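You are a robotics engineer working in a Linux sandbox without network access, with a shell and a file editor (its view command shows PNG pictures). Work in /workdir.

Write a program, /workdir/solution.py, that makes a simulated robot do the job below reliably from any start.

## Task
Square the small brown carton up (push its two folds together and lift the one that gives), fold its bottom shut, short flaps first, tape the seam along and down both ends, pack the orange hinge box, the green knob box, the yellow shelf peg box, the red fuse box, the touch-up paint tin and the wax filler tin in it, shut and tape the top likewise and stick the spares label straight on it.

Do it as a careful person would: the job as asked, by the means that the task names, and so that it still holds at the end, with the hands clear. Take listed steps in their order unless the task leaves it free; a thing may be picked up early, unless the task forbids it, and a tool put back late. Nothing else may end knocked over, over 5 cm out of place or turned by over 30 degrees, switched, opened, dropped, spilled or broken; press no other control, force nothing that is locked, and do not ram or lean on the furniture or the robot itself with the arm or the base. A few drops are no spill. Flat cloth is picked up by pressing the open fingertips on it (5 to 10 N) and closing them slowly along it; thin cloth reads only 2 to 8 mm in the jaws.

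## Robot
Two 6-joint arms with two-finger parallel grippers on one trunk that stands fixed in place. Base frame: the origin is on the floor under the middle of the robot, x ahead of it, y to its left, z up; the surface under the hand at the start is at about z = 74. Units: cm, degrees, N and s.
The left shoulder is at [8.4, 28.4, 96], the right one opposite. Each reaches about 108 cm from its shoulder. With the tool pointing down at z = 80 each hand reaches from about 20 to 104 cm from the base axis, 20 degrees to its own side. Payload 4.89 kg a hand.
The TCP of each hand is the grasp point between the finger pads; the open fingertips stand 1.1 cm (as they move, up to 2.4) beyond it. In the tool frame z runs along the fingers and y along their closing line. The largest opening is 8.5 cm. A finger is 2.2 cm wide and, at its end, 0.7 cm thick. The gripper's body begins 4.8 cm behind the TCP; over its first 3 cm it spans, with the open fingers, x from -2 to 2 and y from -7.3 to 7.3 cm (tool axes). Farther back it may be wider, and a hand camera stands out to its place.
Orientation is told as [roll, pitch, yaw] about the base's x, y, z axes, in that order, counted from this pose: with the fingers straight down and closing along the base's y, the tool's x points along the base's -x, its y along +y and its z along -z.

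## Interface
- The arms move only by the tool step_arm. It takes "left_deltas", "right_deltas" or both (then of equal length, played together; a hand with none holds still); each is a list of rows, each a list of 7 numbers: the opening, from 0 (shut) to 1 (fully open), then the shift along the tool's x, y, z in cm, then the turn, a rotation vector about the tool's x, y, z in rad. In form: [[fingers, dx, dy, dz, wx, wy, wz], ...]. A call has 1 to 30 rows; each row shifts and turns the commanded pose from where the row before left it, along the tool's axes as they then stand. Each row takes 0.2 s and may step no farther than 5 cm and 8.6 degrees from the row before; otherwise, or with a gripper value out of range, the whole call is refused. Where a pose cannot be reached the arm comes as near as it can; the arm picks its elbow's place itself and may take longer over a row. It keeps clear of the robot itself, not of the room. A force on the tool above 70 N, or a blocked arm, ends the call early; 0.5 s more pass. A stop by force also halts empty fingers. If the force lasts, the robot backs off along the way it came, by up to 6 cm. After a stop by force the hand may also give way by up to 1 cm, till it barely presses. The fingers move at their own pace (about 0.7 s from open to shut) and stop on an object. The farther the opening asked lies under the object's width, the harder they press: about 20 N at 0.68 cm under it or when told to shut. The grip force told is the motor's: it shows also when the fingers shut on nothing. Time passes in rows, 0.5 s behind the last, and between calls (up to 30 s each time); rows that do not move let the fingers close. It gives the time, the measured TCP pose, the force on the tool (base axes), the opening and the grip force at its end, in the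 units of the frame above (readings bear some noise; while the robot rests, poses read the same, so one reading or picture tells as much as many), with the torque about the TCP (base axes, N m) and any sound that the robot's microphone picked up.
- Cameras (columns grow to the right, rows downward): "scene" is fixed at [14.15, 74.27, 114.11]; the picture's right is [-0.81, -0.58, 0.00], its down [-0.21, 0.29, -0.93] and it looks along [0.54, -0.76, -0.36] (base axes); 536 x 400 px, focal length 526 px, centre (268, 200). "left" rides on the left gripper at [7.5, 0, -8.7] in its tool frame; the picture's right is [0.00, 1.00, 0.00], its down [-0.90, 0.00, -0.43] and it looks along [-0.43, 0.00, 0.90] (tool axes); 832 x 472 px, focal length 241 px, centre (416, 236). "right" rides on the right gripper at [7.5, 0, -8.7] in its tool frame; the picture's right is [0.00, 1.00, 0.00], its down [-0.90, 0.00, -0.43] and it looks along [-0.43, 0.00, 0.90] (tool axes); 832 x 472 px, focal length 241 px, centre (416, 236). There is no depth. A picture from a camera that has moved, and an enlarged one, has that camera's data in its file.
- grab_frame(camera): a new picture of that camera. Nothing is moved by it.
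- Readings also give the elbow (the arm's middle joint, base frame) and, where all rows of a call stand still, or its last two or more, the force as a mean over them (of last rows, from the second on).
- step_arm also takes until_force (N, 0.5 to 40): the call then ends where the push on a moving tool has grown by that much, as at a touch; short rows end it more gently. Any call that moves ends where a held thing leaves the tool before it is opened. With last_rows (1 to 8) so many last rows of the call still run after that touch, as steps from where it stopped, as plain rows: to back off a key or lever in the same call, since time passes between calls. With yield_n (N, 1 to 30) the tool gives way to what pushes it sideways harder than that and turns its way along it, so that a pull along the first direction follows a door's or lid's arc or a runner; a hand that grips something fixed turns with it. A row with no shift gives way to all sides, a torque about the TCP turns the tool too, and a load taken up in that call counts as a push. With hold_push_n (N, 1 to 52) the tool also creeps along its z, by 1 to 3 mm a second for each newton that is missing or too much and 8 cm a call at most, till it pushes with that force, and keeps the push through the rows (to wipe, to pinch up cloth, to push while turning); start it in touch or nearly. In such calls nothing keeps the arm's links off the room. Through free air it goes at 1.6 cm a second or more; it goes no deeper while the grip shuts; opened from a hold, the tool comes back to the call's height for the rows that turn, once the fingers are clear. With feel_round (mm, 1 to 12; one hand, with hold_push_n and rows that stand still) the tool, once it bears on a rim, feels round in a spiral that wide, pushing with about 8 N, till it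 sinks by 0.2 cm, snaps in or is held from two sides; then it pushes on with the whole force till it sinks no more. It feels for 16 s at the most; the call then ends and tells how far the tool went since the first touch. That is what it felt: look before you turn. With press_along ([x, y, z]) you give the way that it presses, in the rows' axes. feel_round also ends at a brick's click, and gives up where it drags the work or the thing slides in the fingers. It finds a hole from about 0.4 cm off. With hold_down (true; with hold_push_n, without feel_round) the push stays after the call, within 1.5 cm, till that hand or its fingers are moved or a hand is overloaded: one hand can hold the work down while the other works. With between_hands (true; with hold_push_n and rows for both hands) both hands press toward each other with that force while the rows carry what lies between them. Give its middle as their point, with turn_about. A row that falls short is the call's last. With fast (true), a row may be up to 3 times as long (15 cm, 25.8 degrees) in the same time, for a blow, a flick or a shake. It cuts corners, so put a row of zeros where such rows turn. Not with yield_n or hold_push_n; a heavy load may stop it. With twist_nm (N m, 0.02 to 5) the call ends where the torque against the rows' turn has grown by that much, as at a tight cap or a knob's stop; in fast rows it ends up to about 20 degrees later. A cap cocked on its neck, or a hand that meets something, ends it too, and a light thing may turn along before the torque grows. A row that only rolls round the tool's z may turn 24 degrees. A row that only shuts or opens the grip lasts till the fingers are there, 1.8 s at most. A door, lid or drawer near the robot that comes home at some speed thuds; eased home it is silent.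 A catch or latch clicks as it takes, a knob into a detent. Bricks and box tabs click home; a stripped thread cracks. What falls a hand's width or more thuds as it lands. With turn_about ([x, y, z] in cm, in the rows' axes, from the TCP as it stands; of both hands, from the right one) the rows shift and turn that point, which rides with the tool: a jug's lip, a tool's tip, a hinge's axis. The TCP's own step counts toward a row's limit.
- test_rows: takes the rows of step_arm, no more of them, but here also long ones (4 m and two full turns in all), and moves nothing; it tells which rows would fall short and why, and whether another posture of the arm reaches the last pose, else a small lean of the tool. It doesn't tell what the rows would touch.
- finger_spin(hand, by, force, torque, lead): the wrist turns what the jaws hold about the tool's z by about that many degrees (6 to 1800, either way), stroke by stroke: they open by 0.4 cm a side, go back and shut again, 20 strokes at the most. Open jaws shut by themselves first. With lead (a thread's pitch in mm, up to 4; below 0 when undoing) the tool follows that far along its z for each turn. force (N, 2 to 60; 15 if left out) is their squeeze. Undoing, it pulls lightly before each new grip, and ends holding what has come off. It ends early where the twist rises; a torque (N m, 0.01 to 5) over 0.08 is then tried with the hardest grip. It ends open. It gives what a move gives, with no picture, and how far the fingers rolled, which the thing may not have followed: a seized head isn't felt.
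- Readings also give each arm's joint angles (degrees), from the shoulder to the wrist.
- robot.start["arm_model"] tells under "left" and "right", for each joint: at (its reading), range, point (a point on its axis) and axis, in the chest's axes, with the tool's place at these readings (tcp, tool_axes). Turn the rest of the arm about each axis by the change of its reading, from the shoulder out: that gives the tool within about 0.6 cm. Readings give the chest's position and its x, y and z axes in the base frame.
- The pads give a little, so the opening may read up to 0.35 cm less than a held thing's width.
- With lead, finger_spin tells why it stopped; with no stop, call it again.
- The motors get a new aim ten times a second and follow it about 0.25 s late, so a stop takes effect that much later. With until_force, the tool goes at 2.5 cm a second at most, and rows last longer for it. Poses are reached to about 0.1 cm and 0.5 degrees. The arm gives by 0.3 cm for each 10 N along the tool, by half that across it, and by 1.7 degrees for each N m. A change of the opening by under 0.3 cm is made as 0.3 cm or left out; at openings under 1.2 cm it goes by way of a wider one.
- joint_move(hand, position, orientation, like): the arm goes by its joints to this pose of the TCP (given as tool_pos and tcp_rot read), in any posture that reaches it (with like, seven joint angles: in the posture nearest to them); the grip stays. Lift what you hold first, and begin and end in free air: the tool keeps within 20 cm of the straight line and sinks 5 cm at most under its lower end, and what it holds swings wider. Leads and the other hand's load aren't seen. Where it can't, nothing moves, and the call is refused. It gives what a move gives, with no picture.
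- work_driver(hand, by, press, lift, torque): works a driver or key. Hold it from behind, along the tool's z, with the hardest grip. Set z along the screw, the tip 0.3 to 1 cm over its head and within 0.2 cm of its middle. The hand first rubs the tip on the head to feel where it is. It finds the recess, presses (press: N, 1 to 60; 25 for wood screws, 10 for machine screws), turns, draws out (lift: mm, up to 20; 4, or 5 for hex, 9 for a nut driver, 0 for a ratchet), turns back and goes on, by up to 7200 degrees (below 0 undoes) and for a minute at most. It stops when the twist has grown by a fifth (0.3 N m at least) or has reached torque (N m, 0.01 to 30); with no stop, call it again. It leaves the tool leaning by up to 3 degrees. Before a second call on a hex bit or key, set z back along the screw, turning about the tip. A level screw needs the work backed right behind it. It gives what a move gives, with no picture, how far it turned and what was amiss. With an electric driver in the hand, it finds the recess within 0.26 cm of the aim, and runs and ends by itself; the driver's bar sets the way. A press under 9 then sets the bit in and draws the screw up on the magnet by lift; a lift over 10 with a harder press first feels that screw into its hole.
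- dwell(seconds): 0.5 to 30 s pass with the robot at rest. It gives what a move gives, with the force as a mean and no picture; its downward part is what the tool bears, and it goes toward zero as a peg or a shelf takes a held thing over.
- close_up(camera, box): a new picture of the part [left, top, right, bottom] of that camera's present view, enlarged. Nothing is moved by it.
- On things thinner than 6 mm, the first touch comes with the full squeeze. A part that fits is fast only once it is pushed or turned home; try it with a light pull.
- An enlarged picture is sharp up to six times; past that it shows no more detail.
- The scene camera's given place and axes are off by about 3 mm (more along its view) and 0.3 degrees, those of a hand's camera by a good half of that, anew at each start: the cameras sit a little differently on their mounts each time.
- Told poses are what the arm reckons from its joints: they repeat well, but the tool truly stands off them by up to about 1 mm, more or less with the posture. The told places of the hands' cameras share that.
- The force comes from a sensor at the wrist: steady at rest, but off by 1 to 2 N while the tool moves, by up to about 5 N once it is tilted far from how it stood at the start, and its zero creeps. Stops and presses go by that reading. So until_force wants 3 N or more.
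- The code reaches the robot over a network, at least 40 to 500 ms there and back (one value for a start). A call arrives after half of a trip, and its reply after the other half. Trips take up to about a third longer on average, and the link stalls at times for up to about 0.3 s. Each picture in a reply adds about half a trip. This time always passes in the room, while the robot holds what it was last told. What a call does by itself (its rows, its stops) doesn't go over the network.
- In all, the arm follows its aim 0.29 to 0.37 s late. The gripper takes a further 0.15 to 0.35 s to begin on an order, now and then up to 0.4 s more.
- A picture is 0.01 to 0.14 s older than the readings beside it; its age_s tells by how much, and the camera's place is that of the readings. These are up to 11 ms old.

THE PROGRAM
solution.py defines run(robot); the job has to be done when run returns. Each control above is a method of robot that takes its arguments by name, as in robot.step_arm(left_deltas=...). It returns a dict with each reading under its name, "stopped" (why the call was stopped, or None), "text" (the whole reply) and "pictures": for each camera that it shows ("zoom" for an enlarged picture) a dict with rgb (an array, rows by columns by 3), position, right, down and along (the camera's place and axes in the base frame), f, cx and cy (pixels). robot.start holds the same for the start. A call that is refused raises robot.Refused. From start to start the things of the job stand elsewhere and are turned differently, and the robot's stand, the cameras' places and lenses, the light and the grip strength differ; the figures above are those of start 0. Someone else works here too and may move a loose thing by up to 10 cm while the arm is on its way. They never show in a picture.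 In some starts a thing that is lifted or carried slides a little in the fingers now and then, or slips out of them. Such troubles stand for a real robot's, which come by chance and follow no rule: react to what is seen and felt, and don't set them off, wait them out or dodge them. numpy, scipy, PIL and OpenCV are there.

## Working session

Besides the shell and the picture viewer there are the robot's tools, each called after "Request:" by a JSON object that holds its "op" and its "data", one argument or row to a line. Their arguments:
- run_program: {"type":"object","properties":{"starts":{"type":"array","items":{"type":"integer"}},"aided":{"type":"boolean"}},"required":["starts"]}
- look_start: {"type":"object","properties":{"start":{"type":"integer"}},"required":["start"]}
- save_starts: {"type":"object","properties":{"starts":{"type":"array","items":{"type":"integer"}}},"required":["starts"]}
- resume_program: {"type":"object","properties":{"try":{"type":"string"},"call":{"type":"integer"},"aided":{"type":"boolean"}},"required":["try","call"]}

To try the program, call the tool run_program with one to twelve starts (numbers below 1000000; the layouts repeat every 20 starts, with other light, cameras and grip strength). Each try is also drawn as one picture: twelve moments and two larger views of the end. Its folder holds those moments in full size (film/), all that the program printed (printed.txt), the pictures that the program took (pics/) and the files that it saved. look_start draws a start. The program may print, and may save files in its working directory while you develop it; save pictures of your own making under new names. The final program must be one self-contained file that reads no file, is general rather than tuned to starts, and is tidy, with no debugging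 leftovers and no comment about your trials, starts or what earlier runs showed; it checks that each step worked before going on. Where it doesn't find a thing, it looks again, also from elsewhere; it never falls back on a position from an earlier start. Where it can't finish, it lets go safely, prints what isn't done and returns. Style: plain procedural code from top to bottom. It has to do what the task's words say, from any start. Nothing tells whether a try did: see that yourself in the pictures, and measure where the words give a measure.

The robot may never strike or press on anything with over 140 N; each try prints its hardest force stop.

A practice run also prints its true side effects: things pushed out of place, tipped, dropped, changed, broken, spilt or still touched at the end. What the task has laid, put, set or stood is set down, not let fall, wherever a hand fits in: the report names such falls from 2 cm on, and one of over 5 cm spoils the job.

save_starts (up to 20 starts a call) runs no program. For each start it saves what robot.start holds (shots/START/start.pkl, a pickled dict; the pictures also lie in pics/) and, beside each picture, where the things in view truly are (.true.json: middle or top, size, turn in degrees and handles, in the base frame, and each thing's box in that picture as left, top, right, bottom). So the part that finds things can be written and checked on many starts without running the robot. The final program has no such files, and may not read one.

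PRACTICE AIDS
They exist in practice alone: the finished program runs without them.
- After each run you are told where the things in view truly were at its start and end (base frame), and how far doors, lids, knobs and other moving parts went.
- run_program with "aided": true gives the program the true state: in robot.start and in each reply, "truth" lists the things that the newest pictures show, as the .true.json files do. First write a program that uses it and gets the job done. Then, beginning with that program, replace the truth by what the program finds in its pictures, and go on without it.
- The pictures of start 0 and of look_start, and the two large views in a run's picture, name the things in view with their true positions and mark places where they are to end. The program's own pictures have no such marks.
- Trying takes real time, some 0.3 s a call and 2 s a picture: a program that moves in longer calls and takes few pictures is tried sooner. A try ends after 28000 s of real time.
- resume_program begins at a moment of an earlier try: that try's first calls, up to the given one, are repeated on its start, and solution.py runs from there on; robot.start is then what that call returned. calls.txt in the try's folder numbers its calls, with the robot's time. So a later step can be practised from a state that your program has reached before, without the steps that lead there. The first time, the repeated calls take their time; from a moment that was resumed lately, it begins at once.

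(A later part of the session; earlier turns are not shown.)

View /workdir/runs/060_start85/film.png

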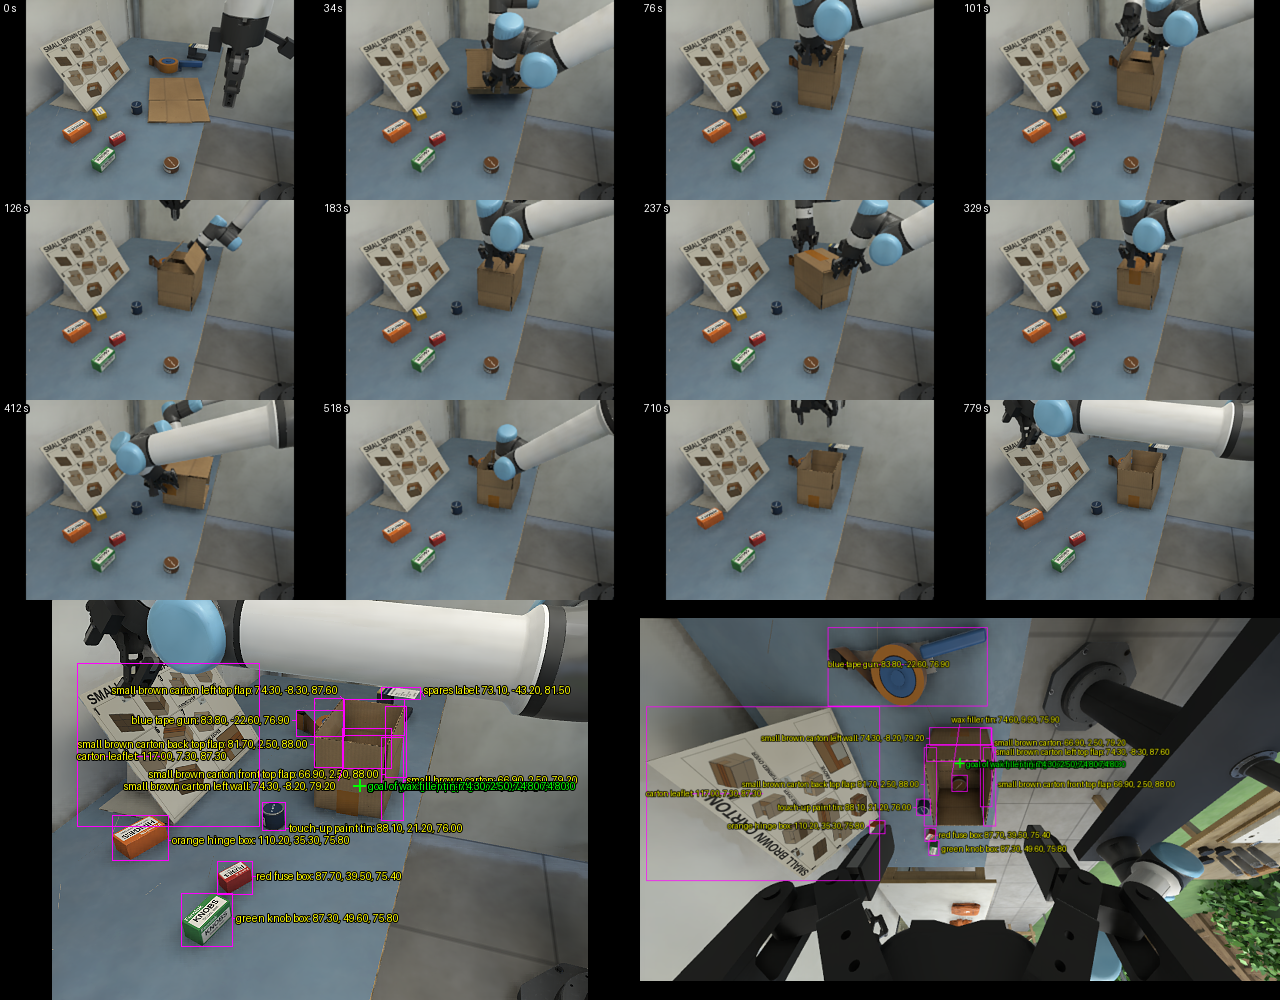

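```bash
cd /workdir && cat src/b_see.py
```

```text
# ---------------------------------------------------------------- pictures

CAMERA = vec(7.5, 0, -8.7)             # in the tool frame
CAMERA_AXES = np.column_stack([vec(0, 1, 0), vec(-0.9024, 0, -0.431), vec(-0.431, 0, 0.9024)])
FINGER_ROW = 268                       # below this row the fingers come into the picture

# Colours as ranges of hue (degrees) and saturation in the plane of log(red / green), log(blue / green).
TABLE_COLOUR = vec(-0.15, 0.11)
CARD = (-75, -44, 0.2, 0.55)
TAPE = (-70, -44, 0.55, 0.95)
BLUE = (120, 160, 0.36, 2)

# Things to pack: length, width and height, whether round, and colour.
ITEMS = {
    "orange hinge box": ((8.5, 5.0, 3.6), False, (-66, -38, 0.72, 3)),
    "green knob box": ((7.0, 3.6, 3.6), False, (-160, -120, 0.35, 3)),
    "yellow shelf peg box": ((5.5, 4.0, 2.6), False, (-95, -70, 0.6, 3)),
    "red fuse box": ((5.0, 3.0, 2.8), False, (-22, 12, 0.4, 3)),
    "touch-up paint tin": ((4.6, 4.6, 4.0), True, (115, 165, 0.28, 2)),
    "wax filler tin": ((5.0, 5.0, 2.4), True, (-52, -25, 0.3, 0.75)),
}


def project(picture, points):
    d = np.asarray(points, float) - picture["position"]
    depth = np.maximum(d @ picture["along"], 1e-3)
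    return np.stack([picture["cx"] + picture["f"] * (d @ picture["right"]) / depth,
                     picture["cy"] + picture["f"] * (d @ picture["down"]) / depth], -1)


def sample(image, pixels):
    pixels = np.clip(pixels - 0.5, -1e4, 1e4).astype(np.float32)
    return cv2.remap(image, pixels[..., 0], pixels[..., 1], cv2.INTER_LINEAR, borderValue=0)


def develop(picture, hand, opening):
    """Adds the colours relative to the table, and which pixels the gripper leaves free."""
    light = np.log(cv2.GaussianBlur(picture["rgb"].astype(np.float32), (0, 0), 0.8) + 4)
    colour = np.dstack([light[..., 0] - light[..., 1], light[..., 2] - light[..., 1], light[..., 1]])
    rows, columns = np.indices(colour.shape[:2])
    across, down = (columns - picture["cx"]) / picture["f"], (rows - picture["cy"]) / picture["f"]
    picture["free"] = ((down < (FINGER_ROW - 236) / 241) | (down < 0.58) & (np.abs(across) < 0.041 * opening - 0.03))
    if ("table colour", hand) not in S:
        pixels = project(picture, block(np.arange(62, 92), np.arange(-45, 55), (TABLE,)))[None]
        seen = sample(colour, pixels)[sample(picture["free"].astype(np.float32), pixels) > 0.99]
        blueness = seen[:, 1] - seen[:, 0]
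        S["table colour", hand] = np.median(seen[np.abs(blueness - np.percentile(blueness, 72)) < 0.08], 0)
    red, blue, picture["light"] = np.moveaxis(colour - S["table colour", hand], -1, 0)
    picture["off table"] = np.hypot(red, blue)
    red, blue = red + TABLE_COLOUR[0], blue + TABLE_COLOUR[1]
    picture["hue"], picture["saturation"] = np.degrees(np.arctan2(blue, red)), np.hypot(red, blue)
    return picture


def photo(hand, points=None):
    """A picture from a hand; with points, enlarged to the part that shows them."""
    box = None
    if points is not None:
        p, R = measured(hand)
        right, down, along = (R @ CAMERA_AXES).T
        view = dict(position=p + R @ CAMERA, right=right, down=down, along=along, f=241.3, cx=416, cy=236)
        pixels = project(view, points)
        low, high = np.maximum(pixels.min(0), 0), np.minimum(pixels.max(0), (832, 472))
        if (high - low).min() > 20:
            box = [int(v) for v in (*low, *high)]
    if box:
        picture = S["robot"].close_up(camera=hand, box=box)["pictures"]["zoom"]
    else:
        picture = S["robot"].grab_frame(camera=hand)["pictures"][hand]
    return develop(dict(picture), hand, width(hand))


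def ramp(values, low, high):
    return np.clip((values - low) / (high - low), 0, 1).astype(np.float32)


def like(picture, colour):
    """1 where the picture has that colour, else 0."""
    hue, saturation = picture["hue"], picture["saturation"]
    return (ramp(hue - colour[0], -3, 3) * ramp(colour[1] - hue, -3, 3)
            * ramp(saturation / colour[2], 0.85, 1.15) * ramp(saturation / colour[3], 1.1, 0.9))


def white(picture):
    return ramp(picture["saturation"], 0.2, 0.12) * ramp(picture["light"], 0.05, 0.35)


def not_table(picture):
    return np.maximum(ramp(picture["off table"], 0.06, 0.17), ramp(picture["light"], -0.55, -0.85))


GRID = 0.25                            # cell of the plans of the table
PLAN_X, PLAN_Y = np.arange(35, 118, GRID), np.arange(-72, 78, GRID)


def plan(picture, image, height):
    """An image drawn on a level plane that high above the table; rows are x, columns y."""
    x, y = np.meshgrid(PLAN_X, PLAN_Y, indexing="ij")
    pixels = project(picture, np.dstack([x, y, np.full_like(x, TABLE + height)]))
    return sample(image * picture["free"].astype(np.float32), pixels)


def cells(points):
    """Base-frame points as (column, row) of a plan."""
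    points = np.asarray(points)
    return np.stack([points[..., 1] - PLAN_Y[0], points[..., 0] - PLAN_X[0]], -1) / GRID


def mean_near(layer, radius):
    """The mean of a plan over a disc around each cell."""
    n = 2 * int(radius / GRID) + 1
    disc = cv2.getStructuringElement(cv2.MORPH_ELLIPSE, (n, n)).astype(np.float32)
    return cv2.filter2D(layer, -1, disc / disc.sum(), borderType=cv2.BORDER_CONSTANT)


def peak(layer):
    i, j = np.unravel_index(layer.argmax(), layer.shape)
    return layer[i, j], vec(PLAN_X[i], PLAN_Y[j])


def around(point, radius):
    """A plan of the cells within that radius of a point."""
    return (np.hypot(PLAN_X[:, None] - point[0], PLAN_Y - point[1]) <= radius).astype(np.float32)


def match(picture, image, corners, headings, guess, where):
    """Where the silhouette of a convex thing best fills an image with nothing around it: (score, place)."""
    height, eye = corners[:, 2].mean(), picture["position"]
    layer = plan(picture, image, height)
    best = (-np.inf, None)
    for heading in headings:
        points = world((*guess[:2], heading), corners)
        shadow = (eye + (points - eye) * ((eye[2] - TABLE - height) / (eye[2] - points[:, 2:])))[:, :2] - guess[:2]
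        n = int(np.abs(shadow).max() / GRID) + 5
        inside = np.zeros((2 * n + 1, 2 * n + 1), np.float32)
        cv2.fillConvexPoly(inside, cv2.convexHull(np.int32(np.round(shadow[:, ::-1] / GRID + n))), 1)
        rim = cv2.dilate(inside, cv2.getStructuringElement(cv2.MORPH_ELLIPSE, (9, 9))) - inside
        score, spot = peak(cv2.filter2D(layer, -1, inside / inside.sum() - 0.7 * rim / rim.sum()) * where)
        if score > best[0]:
            best = (score, np.r_[spot, heading])
    return best


def fit(parts, place, reaches=(1.5, 0.8, 0.5, 0.4), turns=True):
    """Moves a place until the outlines of convex parts, (picture, image, corners), lie on the images' edges.

    Returns the place and the share of the visible outline that has an edge under it."""
    place, share = np.array(place, float), 0.0
    for reach in reaches:
        slopes, misses, weights = [], [], []
        for picture, image, corners in parts:
            points = world(place, corners)
            pixels = project(picture, points)
            scale = picture["f"] / np.linalg.norm(points.mean(0) - picture["position"])
            hull = cv2.convexHull(pixels.astype(np.float32), returnPoints=False)[:, 0]
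            spots, normals = [], []
            for i, j in zip(hull, np.roll(hull, -1)):
                n = int(np.linalg.norm(pixels[j] - pixels[i]) / (0.3 * scale) + 0.5)
                if n:
                    along = unit(pixels[j] - pixels[i])
                    spots += [points[i] + (points[j] - points[i]) * (k + 0.5) / n for k in range(n)]
                    normals += [(along[1], -along[0])] * n
            spots, normals = np.array(spots), np.array(normals)
            at = project(picture, spots)
            offsets = np.arange(-reach - 0.3, reach + 0.31, 0.03)
            probes = at[:, None] + normals[:, None] * offsets[None, :, None] * scale
            seen = sample(picture["free"].astype(np.float32), probes).min(1) > 0.99
            sums = np.cumsum(sample(image, probes), 1)
            drop = (2 * sums[:, 10:-10] - sums[:, :-20] - sums[:, 20:]) / 10
            best = (drop * (1 - 0.25 * (offsets[10:-10] / reach) ** 2)).argmax(1)
            motions = (X, Y, np.cross(Z, spots - vec(place[0], place[1], 0)) * np.radians(1) * turns)
            slope = [((project(picture, spots + 0.01 * m) - at) * normals).sum(1) * 100 / scale for m in motions]
            slopes.append(np.transpose(slope + [np.ones(len(at))])[seen])
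            misses.append(offsets[10:-10][best][seen] + 0.015)
            weights.append(ramp(drop[np.arange(len(best)), best], 0.15, 0.45)[seen])
        slopes, misses, weights = map(np.concatenate, (slopes, misses, weights))
        if weights.sum() < 8:
            return place, 0.0
        change = np.zeros(4)              # x, y, heading, and how far blur swells the outline
        for spread in (reach, reach / 2, reach / 4, reach / 4):
            w = weights / (1 + ((misses - slopes @ change) / spread) ** 2) ** 2
            normal = slopes.T @ (slopes * w[:, None]) + np.diag([0.3, 0.3, 0.002, 0.15 * w.sum()])
            change = np.linalg.solve(normal, slopes.T @ (w * misses))
        place += change[:3]
        share = (weights * (np.abs(misses - slopes @ change) < 0.25)).mean()
    return place, share


def item_corners(name):
    size, is_round, _ = ITEMS[name]
    if is_round:
        return drum(0, 0, size[0] / 2, (0, size[2]))
    return block((-size[0] / 2, size[0] / 2), (-size[1] / 2, size[1] / 2), (0, size[2]))


def see_item(picture, name, where=1.0, exact=False):
    """The place of an item, or None; `where` is a plan of the cells that it may lie in."""
    size, is_round, colour = ITEMS[name]
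    solid = not_table(picture)
    if is_round:
        solid = np.maximum(solid, ramp(picture["light"], -0.35, -0.6))
    own = like(picture, colour) * (ramp(picture["light"], -0.2, -0.45) if is_round else 1)
    alone = ramp(mean_near(plan(picture, 1 - solid, size[2] / 2), 7), 0.15, 0.3)
    amount, spot = peak(mean_near(plan(picture, own, size[2]), 2) * alone * where)
    if amount < 0.08:
        return None
    corners = item_corners(name)
    score, place = match(picture, solid, corners, [0] if is_round else range(0, 180, 10), spot, around(spot, 4))
    if score < 0.4:
        return None
    fitted, share = fit([(picture, solid, corners)], place, (0.8, 0.6, 0.5), not is_round)
    return fitted if share > 0.45 else None if exact else place


# The flat carton about its middle: its folds lie at y = +-17.75, its flaps' ends at x = +-12.45.
FLAT = np.vstack([block((-12.45, 12.45), (17.6,), (0, 0.7)), block((-12.45, 12.45), (-17.4,), (0, 1.1)),
                  block((-5, 5), (17.75, -17.75), (0.35, 0.8))])


def see_flat(pictures):
    cards = [like(picture, CARD) for picture in pictures]
    score, place = max((match(picture, card, FLAT, range(-60, 61, 4), picture["position"], 1.0)
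                        for picture, card in zip(pictures, cards)), key=lambda found: found[0])
    place, share = fit([(picture, card, FLAT) for picture, card in zip(pictures, cards)], place)
    return place if score > 0.45 and share > 0.25 and score + share > 1.05 else None


# The squared carton: half its outer width and length, and the length of a flap.
WIDE, LONG, FLAP = 7.6, 10.85, 7.4
WALL = 10.1
CARDBOARD = 0.35


def standing(long=90, short=90):
    """The carton on end, its upper long and short flaps folded in by these angles."""
    hinge = S["middle"] + WALL / 2
    x, y = WIDE - CARDBOARD - FLAP * sin(long) + CARDBOARD * cos(long), LONG - FLAP * sin(short)
    return np.vstack([block((-WIDE, WIDE), (-10.4, 10.4), (0.1, hinge)), block((-7.1, 7.1), (-LONG, LONG), (0.4, hinge - 0.2)),
                      block((-x, x), (-10.2, 10.2), (hinge + FLAP * cos(long) + CARDBOARD * sin(long),)),
                      block((-6.9, 6.9), (-y, y), (hinge - CARDBOARD + FLAP * cos(short),))])


def lying(far, skew=0.0):
    """The carton on its side, open flaps toward the robot, its top that far to the right of its foot."""
    ends = (-WALL / 2 - FLAP, far)
    corners = np.vstack([block(ends, (-10.3, 10.3), (-WIDE, WIDE)), block(ends, (-LONG, LONG), (-7, 7))])
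    return corners + np.outer(corners[:, 2], vec(0, -skew / 2 / WIDE, 0)) + Z * WIDE


def see_carton(pictures, shapes, guess):
    """The place of the carton, in one of these shapes, or None."""
    cards = [like(picture, CARD[:3] + TAPE[3:]) for picture in pictures]

    def fits(place):
        return [fit([(p, card, shape) for p, card in zip(pictures, cards)], place, (2.0, 1.0, 0.5, 0.4)) for shape in shapes]

    place, share = max(fits(guess), key=lambda found: found[1])
    if share < 0.65:
        seeds = [match(p, card, shapes[0], guess[2] + np.arange(-45, 46, 9), guess, around(guess, 16))[1]
                 for p, card in zip(pictures, cards)]
        place, share = max([(place, share)] + [found for seed in seeds for found in fits(seed)], key=lambda found: found[1])
    return place if share > 0.45 else None


# The gun about the middle of its handle, its nose along x.
GUN_ROLL = vec(13.2, 2.6, 0)
GUN_HANDLE = block((-6, 6), (-1, 1), (1.4, 4.4))


def see_gun(picture):
    """The gun's place and how it lies: "hub up", "covered" (its handle is) or "fallen over". Both may be None."""
    roll, blue = like(picture, TAPE), like(picture, BLUE)
    rolls, handles = plan(picture, roll, 5.4), plan(picture, blue, 3.5)
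    bodies = mean_near(plan(picture, not_table(picture), 4), 1)

    def share(layer, place, points):
        return sample(layer, cells(world(place, points))[None] + 0.5).mean()

    handle, nose = block(np.arange(-5, 6), (-0.4, 0.4), (0,)), block((20, 22, 23.5), (-2.5,), (0,))
    amount, hub = peak(mean_near(plan(picture, blue, 5.4), 3) * ramp(mean_near(rolls, 5.5), 0.1, 0.45))
    if amount > 0.55:
        places = [np.r_[hub - (rot(Z, a) @ GUN_ROLL)[:2], a] for a in range(-180, 180, 2)]
        place = max(places, key=lambda p: share(handles, p, handle) + 0.5 * share(bodies, p, nose))
        if share(handles, place, handle) < 0.7:
            return place, "covered"
        parts = [(picture, like(picture, TAPE[:2] + (0.25, 2)), drum(*GUN_ROLL[:2], 5.5, (0.4, 5.4))), (picture, blue, GUN_HANDLE)]
        return fit(parts, place, (1.2, 0.6, 0.4, 0.4))[0], "hub up"
    score, place = match(picture, blue, GUN_HANDLE, range(0, 180, 6), picture["position"], mean_near(rolls, 18) > 0.005)
    place, outline = fit([(picture, blue, GUN_HANDLE)], place, (0.8, 0.5))
    if score < 0.55 or outline < 0.5:
        return None, None
    ahead, weights = block((8, 10, 13), (0,), (0,)), bodies + 4 * mean_near(rolls, 6)
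    return max((np.r_[place[:2], wrap(place[2] + a)] for a in (0, 180)), key=lambda p: share(weights, p, ahead)), "fallen over"


# The label about its middle, its free end toward -x. Its far end bears a dark band.
LABEL = (10.5, 7.0)
LABEL_BAND = 2.1
DISPENSER = 7.5


def label_paper(height):
    return block((-LABEL[0] / 2, LABEL[0] / 2 - LABEL_BAND), (-LABEL[1] / 2, LABEL[1] / 2), (height,))


def see_label(picture, height=DISPENSER, headings=range(-70, 71, 7), where=1.0):
    paper, bright = label_paper(height), white(picture)
    score, place = match(picture, bright, paper, headings, picture["position"], where)
    if score < 0.55:
        return None
    place, share = fit([(picture, bright, paper)], place, (0.8, 0.5, 0.4))
    return place if share > 0.6 else None
```

```bash
cd /workdir && cat src/d_close.py
```

```text
# ---------------------------------------------------------------- folding the flaps

def shut_top():
    """The height of the shut flaps' outer face above the table."""
    return S["middle"] + SHUT_MIDDLE


def carton_gap(points):
    return box_gap(S["carton"], (WIDE, LONG, shut_top() + FLAP), points)


def flap_pose(hinge, out, angle, radius, R, tip):
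    """Fingertips on the outer face of a flap that is folded in by `angle`, that far from its hinge."""
    along, face = Z * cos(angle) - out * sin(angle), out * cos(angle) + Z * sin(angle)
    stand_off = CARDBOARD + 1.1 * abs(R[:, 0] @ face) + 0.7 * abs(R[:, 1] @ face)
    return hinge + along * radius + face * stand_off - R[:, 2] * tip, R


def fold_short_flaps():
    """Bends both short flaps far down into the carton, so that they spring back only to level."""
    def poses(angle, away=0.0, up=0.0):
        result = {}
        for hand, side in SIDE.items():
            out = rot(Z, S["carton"][2]) @ Y * side
            hinge = world(S["carton"], (0, 10.5 * side, shut_top() - 2 * CARDBOARD))
            R = leaning(out, np.interp(angle, (90, 170), (28, 7)))
            result[hand] = moved(flap_pose(hinge, out, angle, 4.2, R, 2.2), out * away + Z * up)
        return result

    for attempt in range(3):
        look_at_carton([standing(0, 0), standing(0, 85)])
        set_opening(left=3.0, right=3.0)
        travel(**poses(0, 3, 7))
        if not go(**poses(0, 1.2), until_force=5):
            break
    tare(*HANDS)
    play_both([poses(angle) for angle in np.linspace(0, 130, 21)])
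    for angle in (143, 153, 162, 170):
        go(**poses(angle), speed=0.4)
        if max(np.linalg.norm(force(hand)) for hand in HANDS) > 14:
            break
    if angle < 148:
        raise Failed("something is in the way of the short flaps")
    play_both([poses(a) for a in np.linspace(angle, 80, 12)])
    travel(**poses(80, 3, 10))


def fold_long_flaps():
    """Folds both long flaps down onto the short ones; they spring back half way."""
    def poses(angle, away=0.0, up=0.0):
        result, turn = {}, rot(Z, S["carton"][2])
        for hand, side in SIDE.items():
            out = turn @ X * -side
            hinge = world(S["carton"], (-7.25 * side, 0, shut_top() - CARDBOARD))
            radius = np.interp(angle, (10, 70), (6.0, 4.2))
            result[hand] = moved(flap_pose(hinge, out, angle, radius, leaning(turn @ Y * side, 42), 2.35), out * away + Z * up)
        return result

    for attempt in range(3):
        look_at_carton([standing(0, 85), standing(10, 85)])
        set_opening(left=0, right=0)
        travel(**poses(0, 1.5, 6))
        if not go(**poses(0, 1.2), until_force=5):
            break
    tare(*HANDS)
    angle = 8
    for attempt in range(40):
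        go(**poses(angle), speed=0.4)
        if max(np.linalg.norm(force(hand)) for hand in HANDS) < 8 + attempt / 3:
            angle += 7
        if angle > 44:
            play_both([poses(a) for a in np.linspace(angle, 91, 10)])
            angle = 91
            break
    play_both([poses(a) for a in np.linspace(angle, max(angle - 60, 0), 9)])
    travel(**poses(max(angle - 60, 0), 1, 9))
    return angle > 80


def fold_flaps():
    for attempt in range(3):
        fold_short_flaps()
        if fold_long_flaps():
            return
    raise Failed("the long flaps would not fold down")


# ---------------------------------------------------------------- the tape gun

GUN_GRIP = vec(3.5, 0, 3.2)            # where the TCP takes the handle, in the gun's frame
GUN_END = vec(-3, 0, 2.9)              # where it takes a gun that is to hang
GUN_HANG = 28.2                        # from there to the nose
GUN_ROLLER = vec(23.7, -3.1, 2.9)
GUN_LEAN = 34                          # so far back that the handle's end bears on the hand
GUN_CARRY = 13                         # just clear of the dispenser
BESIDE = (-21, 4, 45)                  # the gun's way to the carton and back leads through here
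ROLLER_RADIUS = 1.2
TAPE_FORCE = 6.5


def gun_grip_pose(place, up=0.0):
    return world(place, GUN_GRIP + Z * up), rot(Z, place[2]) @ rot(Y, -GUN_LEAN) @ DOWN


def gun_gap(points):
    """How near these points come to the gun's neighbours, the carton and the label's dispenser."""
    return min(carton_gap(points), box_gap(S["label"], (6, 3.7, DISPENSER), points))


def gun_off(place):
    """How far the gun lies from that place."""
    return np.linalg.norm(S["gun"][:2] - place[:2]) + 0.15 * abs(wrap(S["gun"][2] - place[2]))


def look_at_gun():
    """Measures the gun's place afresh. Tells how it lies, or None if it was not where it was thought to be."""
    raise_hands(TABLE + 30, ["right"])
    set_opening(right=5.5)
    if "tape gun" in S["lost"]:
        swivel("right", drawn_in("right", (world(S["gun"], (7, 0, 38)), DOWN)))
    else:
        swivel("right", gun_grip_pose(S["gun"], 28))
        travel(right=moved(gun_grip_pose(S["gun"], 15), rot(Z, S["gun"][2]) @ X * -4))
    place, lie = see_gun(photo("right"))
    for shift in OVERVIEWS:
        if place is None:
            place, lie = see_gun(overview(shift)[1])
    if place is None:
        raise Failed("the tape gun was not found")
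    S["gun"], thought = place, S["gun"]
    return lie if gun_off(thought) < 3 else None


def grasp_gun(pose):
    travel(right=moved(pose, Z * 5.5))
    if go(right=pose, speed=1, until_force=8) and S["right"][0][2] > pose[0][2] + 0.8:
        return False
    return grasp("right", "tape gun", 1.5, 3.9)


def drag_gun():
    """Presses on the gun's roll and draws it toward the open table."""
    roll = world(S["gun"], (GUN_ROLL[0], 0, 7.7))
    ways = [rot(Z, S["gun"][2] + angle) @ X * 8 for angle in range(-120, 121, 15)]
    way = max(ways, key=lambda w: min(gun_gap((roll + w)[None]), roll[0] + w[0] - S["edge"] - 4, 96 - roll[0] - w[0]))
    pose = min((leaned_in("right", (roll, rot(Z, angle) @ DOWN)) for angle in (0, 45, -45, 90, -90)),
               key=lambda p: -min(gun_gap(hand_outline(p, 0)), 2))
    raise_hands(TABLE + 24, ["right"])
    set_opening(right=0)
    swivel("right", drawn_in("right", moved(pose, Z * 16)))
    travel(right=moved(pose, Z * 8))
    if go(right=moved(pose, -Z), speed=0.5, until_force=5):
        go(right=moved(S["right"], -Z * 0.3))
        go(right=moved(S["right"], way), speed=0.5, until_force=20)


def tip_gun_over(pose):
    """Rolls a gun that stands on edge about its handle, so that it comes to lie flat."""
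    nose = rot(Z, S["gun"][2]) @ X
    tipped = max(((pose[0] + Z * 2, rot(nose, angle) @ pose[1]) for angle in (50, -50)),
                 key=lambda p: min(gun_gap(hand_outline(p, 5.5)), 3) - p[1][0, 2])
    go(right=tipped, speed=0.5, turn=4, until_force=20)
    grip("right", 6.5)
    travel(right=moved(S["right"], Z * 3 - S["right"][1][:, 2] * 6), speed=1)


def hang_gun(hub_up):
    """Takes a fallen gun by the end of its handle and lifts it, so that it pivots till it hangs."""
    poses = []
    for back, aside in itertools.product((10, 30, -10), (0, 15, -15)):
        R = rot(Z, S["gun"][2]) @ rot(X, aside) @ rot(Y, -back) @ DOWN @ rot(Z, 0 if hub_up else 180)
        p, R = leaned_in("right", (world(S["gun"], GUN_END + Z * abs(aside) / 25), R))
        roll = wrist_roll("right", (p, R))
        poses.append((p, rot(Z, np.clip(roll, -162, 162) - roll) @ R))
    pose = max(poses, key=lambda p: min(gun_gap(hand_outline(p, 5.5)), 1.5))
    if gun_gap(hand_outline(pose, 5.5)) < 0:
        return drag_gun()
    swivel("right", drawn_in("right", moved(pose, Z * 28)))
    if not grasp_gun(pose):
        return drag_gun()
    if width("right") > 2.65:
        return tip_gun_over(pose)
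    S["load", "right"]["hangs"] = True
    set_opening(right=width("right") - 16 / grip_force("right"))     # about 16 N
    travel(right=drawn_in("right", moved(pose, Z * (GUN_HANG + 6))), speed=1.5, slack=4)


def lay_gun_down():
    """Sets the hanging gun on its nose and lays it over, so that it lies as it lay at first."""
    home = S["gun home"]
    nose, R = rot(Z, home[2]) @ X, rot(Z, home[2]) @ rot(Y, -42) @ DOWN
    arc = [drawn_in("right", (world(home, GUN_END + Z * (GUN_HANG - 2.4) * sin(a)) + nose * GUN_HANG * (1 - cos(a)), R))
           for a in range(90, -1, -3)]
    swivel("right", drawn_in("right", moved(arc[0], Z * 8)))
    travel(right=arc[0], speed=1.5, slack=4)
    if not play(right=arc[1:-1], until_force=25):
        go(right=moved(arc[-1], -Z * 0.3), speed=0.3, until_force=5)


def put_gun_back():
    S["gun"] = S["gun home"]
    if "hangs" in S["load", "right"]:
        lay_gun_down()
    else:
        if abs(S["right"][1][2, 1]) > 0.15:
            travel(right=gun_pose(*BESIDE), speed=3, turn=6, slack=4)
        travel(right=gun_grip_pose(S["gun"], GUN_CARRY), speed=3, turn=6)
        if not go(right=gun_grip_pose(S["gun"], 1.5), speed=1.5, until_force=14):
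            go(right=gun_grip_pose(S["gun"], -0.6), speed=0.3, until_force=5)
    grip("right", 5.5)


def take_gun(wanted=True):
    """Takes the gun by its handle, wherever it has fallen. If it is not wanted, only puts it in its place."""
    for attempt in range(14):
        lie = look_at_gun()
        pose = gun_grip_pose(S["gun"])
        hand_fits = abs(S["gun"][2]) < 50 and gun_gap(hand_outline(pose, 5.5)) > -1.2
        if lie is None:
            if S["gun in place"] and hand_fits:
                S["gun home"] = S["gun"]
            continue
        S["gun in place"] = lie == "hub up" and gun_off(S["gun home"]) < 3.5
        if S["gun in place"]:
            S["lost"].pop("tape gun", None)
            if not wanted:
                return
        if lie == "covered":
            drag_gun()
        elif lie == "fallen over" or not hand_fits:
            hang_gun(lie == "hub up")
        elif grasp_gun(pose):
            S["gun in place"], S["roller"], S["gun lean"] = False, GUN_ROLLER - GUN_GRIP, GUN_LEAN + 5
            travel(right=gun_grip_pose(S["gun"], 4), speed=0.8)
            travel(right=gun_grip_pose(S["gun"], GUN_CARRY), speed=2)
            if wanted:
                return
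        elif not S["gun in place"]:
            drag_gun()
        if S["load", "right"]:
            put_gun_back()
    raise Failed("the tape gun could not be picked up")


def tidy_gun():
    take_gun(wanted=False)
    raise_hands(TABLE + 31, ["right"])


def gun_axes(slant):
    """The gun upright over the seam, its nose down and, by `slant`, toward the left."""
    along = rot(Z, S["carton"][2]) @ Y
    nose = along * sin(slant) - Z * cos(slant)
    roll_side = -Z * sin(slant) - along * cos(slant)
    return np.column_stack([nose, roll_side, np.cross(nose, roll_side)])


def gun_pose(along, up, slant):
    """The hand's pose with the middle of the roller that far along the seam and above the shut flaps."""
    axes = gun_axes(slant)
    return world(S["carton"], (0, along, shut_top() + up)) - axes @ S["roller"], axes @ rot(Y, -S["gun lean"]) @ DOWN


def sight_gun():
    """The gun pivots in the pads until its handle bears on the hand. The left camera tells how far it did."""
    across = np.arange(-10, 10, 0.05)
    travel(right=gun_pose(*BESIDE), speed=3, turn=6)
    for attempt in range(4):
        travel(right=gun_pose(-16, 6, 25), speed=3, turn=6)
        lines = np.array([world(S["carton"], block(across, (-16,), (shut_top() + up,))) for up in (5.7, 6.2, 6.7)])
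        picture = photo("left", lines[1, [0, -1]] + Z * vec(-5, 5)[:, None])
        band = np.median(sample(like(picture, TAPE[:3] + (3,)), project(picture, lines)), 0)
        filled = np.convolve(band, np.where(np.abs(np.arange(-60, 61)) <= 48, 1, -1) / 97, "same")
        if filled.max() < 0.5:
            return False
        off = across[filled.argmax()]
        S["gun lean"] += np.degrees(np.arcsin(off / S["roller"][0]))
        if abs(off) < 1.5:
            return True
    return False


def hold_pose(up):
    R = leaning(rot(Z, S["carton"][2]) @ Y, 30)
    return world(S["carton"], (0, 6, shut_top() + up + 0.55)) - R[:, 2] * 1.9, R


def hold_shut():
    """The left hand presses both long flaps down and keeps the carton from sliding."""
    up = -0.7
    for attempt in range(5):
        go(left=hold_pose(up), speed=0.6)
        missing = 16 - force("left")[2]
        if abs(missing) < 3 and abs(up + 0.9) < 0.7:
            return
        up -= np.clip(missing / 22, -0.4, 0.4)
    raise Failed("the long flaps would not lie flat")


def tape_stroke():
    """Rolls tape up the right end wall and along the seam to beyond its middle."""
    along = rot(Z, S["carton"][2]) @ Y
    on_wall, on_top, wall = 57, 15, -LONG - ROLLER_RADIUS

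    def touch(pose, way):
        """How much sooner than at that pose the roller touches."""
        travel(right=moved(pose, -way * 2))
        tare("right")
        if not go(right=moved(pose, way * 1.5), speed=0.15, until_force=3):
            raise Failed("the roller did not meet the carton")
        sooner = (pose[0] - measured("right")[0]) @ way
        travel(right=moved(pose, -way * 2.5))
        return sooner

    def press(pose_at, depth, way):
        """Goes to a pose and finds the depth at which the roller presses as it should."""
        go(right=pose_at(depth), speed=0.4, turn=4)
        for attempt in range(3):
            missing = TAPE_FORCE + force("right") @ way
            if np.linalg.norm(force("right")) > 22:
                raise Failed("the tape gun is caught on the carton")
            if abs(missing) < 1.0:
                break
            depth += np.clip(missing / 12, -0.3, 0.3)
            go(right=pose_at(depth), speed=0.3)
        return depth

    travel(right=gun_pose(-10, 7, on_top), speed=3, turn=6)
    sooner = [touch(gun_pose(-7, ROLLER_RADIUS, on_top), -Z)]
    travel(right=gun_pose(wall - 3, 3.5, on_wall), speed=3, turn=6)
    sooner.append(touch(gun_pose(wall, -2.5, on_wall), along))
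    shift = np.linalg.solve([(-Z @ gun_axes(on_top))[:2], (along @ gun_axes(on_wall))[:2]], sooner)
    S["roller"][:2] += shift
    if np.linalg.norm(shift) > 2.4:
        raise Failed("the tape gun has shifted in the fingers")

    hold_shut()
    travel(right=gun_pose(wall - 1, -4.9, on_wall))
    tare("right")
    depth = 0.45
    for up in (-4.9, -3.5, -2.1, -0.7):
        depth = press(lambda d: gun_pose(wall + d, up, on_wall), depth, along)
    S["carton"][:2] += along[:2] * (depth - 0.45)
    corner = [(wall + 0.3, -0.2), (wall + 0.25, 0.4), (wall + 0.45, 0.9), (wall + 0.9, 1.3), (wall + 1.5, 1.5), (-9.8, 1.5)]
    play(right=[gun_pose(*spot, slant) for spot, slant in zip(corner, np.linspace(on_wall, on_top, 7)[1:])])
    tare("right")
    depth = 0.3
    for spot in (-9.8, -8.3, -6.5, -4.5, -2.5, -0.5, 1.5):
        depth = press(lambda d: gun_pose(spot, ROLLER_RADIUS - d, on_top), depth, -Z)
    travel(right=gun_pose(0, 4, on_top), speed=1)


def tape_shows(pictures, hand):
    """Whether tape lies on the half of the seam on that hand's side, and down the wall there."""
    def deeper(picture, along, height):
        """How much deeper the colour is on the seam than beside it."""
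        lines = [block((x,), np.multiply(along, SIDE[hand]), height) for x in (-1.2, 1.2, -4.2, 4.2)]
        saturation = sample(picture["saturation"], project(picture, world(S["carton"], lines)))
        return saturation[:2].max(0) - saturation[2:].mean(0)

    seam = np.maximum(*(deeper(picture, np.arange(0.9, 9.5, 1.7), (shut_top() + 0.2,)) for picture in pictures))
    wall = deeper(pictures[HANDS.index(hand)], (LONG,), shut_top() - vec(1.5, 2.8, 4.1))
    return seam.min() > 0.15 and wall.min() > 0.08


def tape_half():
    """Tapes the right half of the seam and the right end wall."""
    take_gun()
    set_opening(left=8.5)
    look_at_carton([standing(), standing(44)], ["left"])
    if sight_gun():
        set_opening(left=6.0)
        travel(left=hold_pose(7))
        tare("left")
        hold_shut()
        tape_stroke()
        play(left=[hold_pose(3)], right=[gun_pose(-9, 4, 20)])
        travel(left=hold_pose(8), right=gun_pose(*BESIDE), speed=3, turn=6)
    put_gun_back()


def tape_seam():
    """Tapes one half of the seam, turns the carton round in three goes and tapes the other half."""
    untidy = 0
    for attempt in range(14):
        if not S["gun in place"] and "tape gun" not in S["lost"]:
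            tidy_gun()
        pictures = look_at_carton([standing(), standing(44)])
        if not astray() and not tape_shows(pictures, "right"):
            tape_half()
        elif not S["gun in place"] and untidy < 2:
            untidy += 1
            if tried(tidy_gun):
                let_go()
        elif astray():
            swing(0, across=abs(S["carton"][2]) > 65)
        elif not tape_shows(pictures, "left"):
            swing(50)
            look_at_carton([standing()])
            swing(130, across=True)
            look_at_carton([standing()])
            swing(180)
        else:
            return
    raise Failed("the tape would not stick")
```

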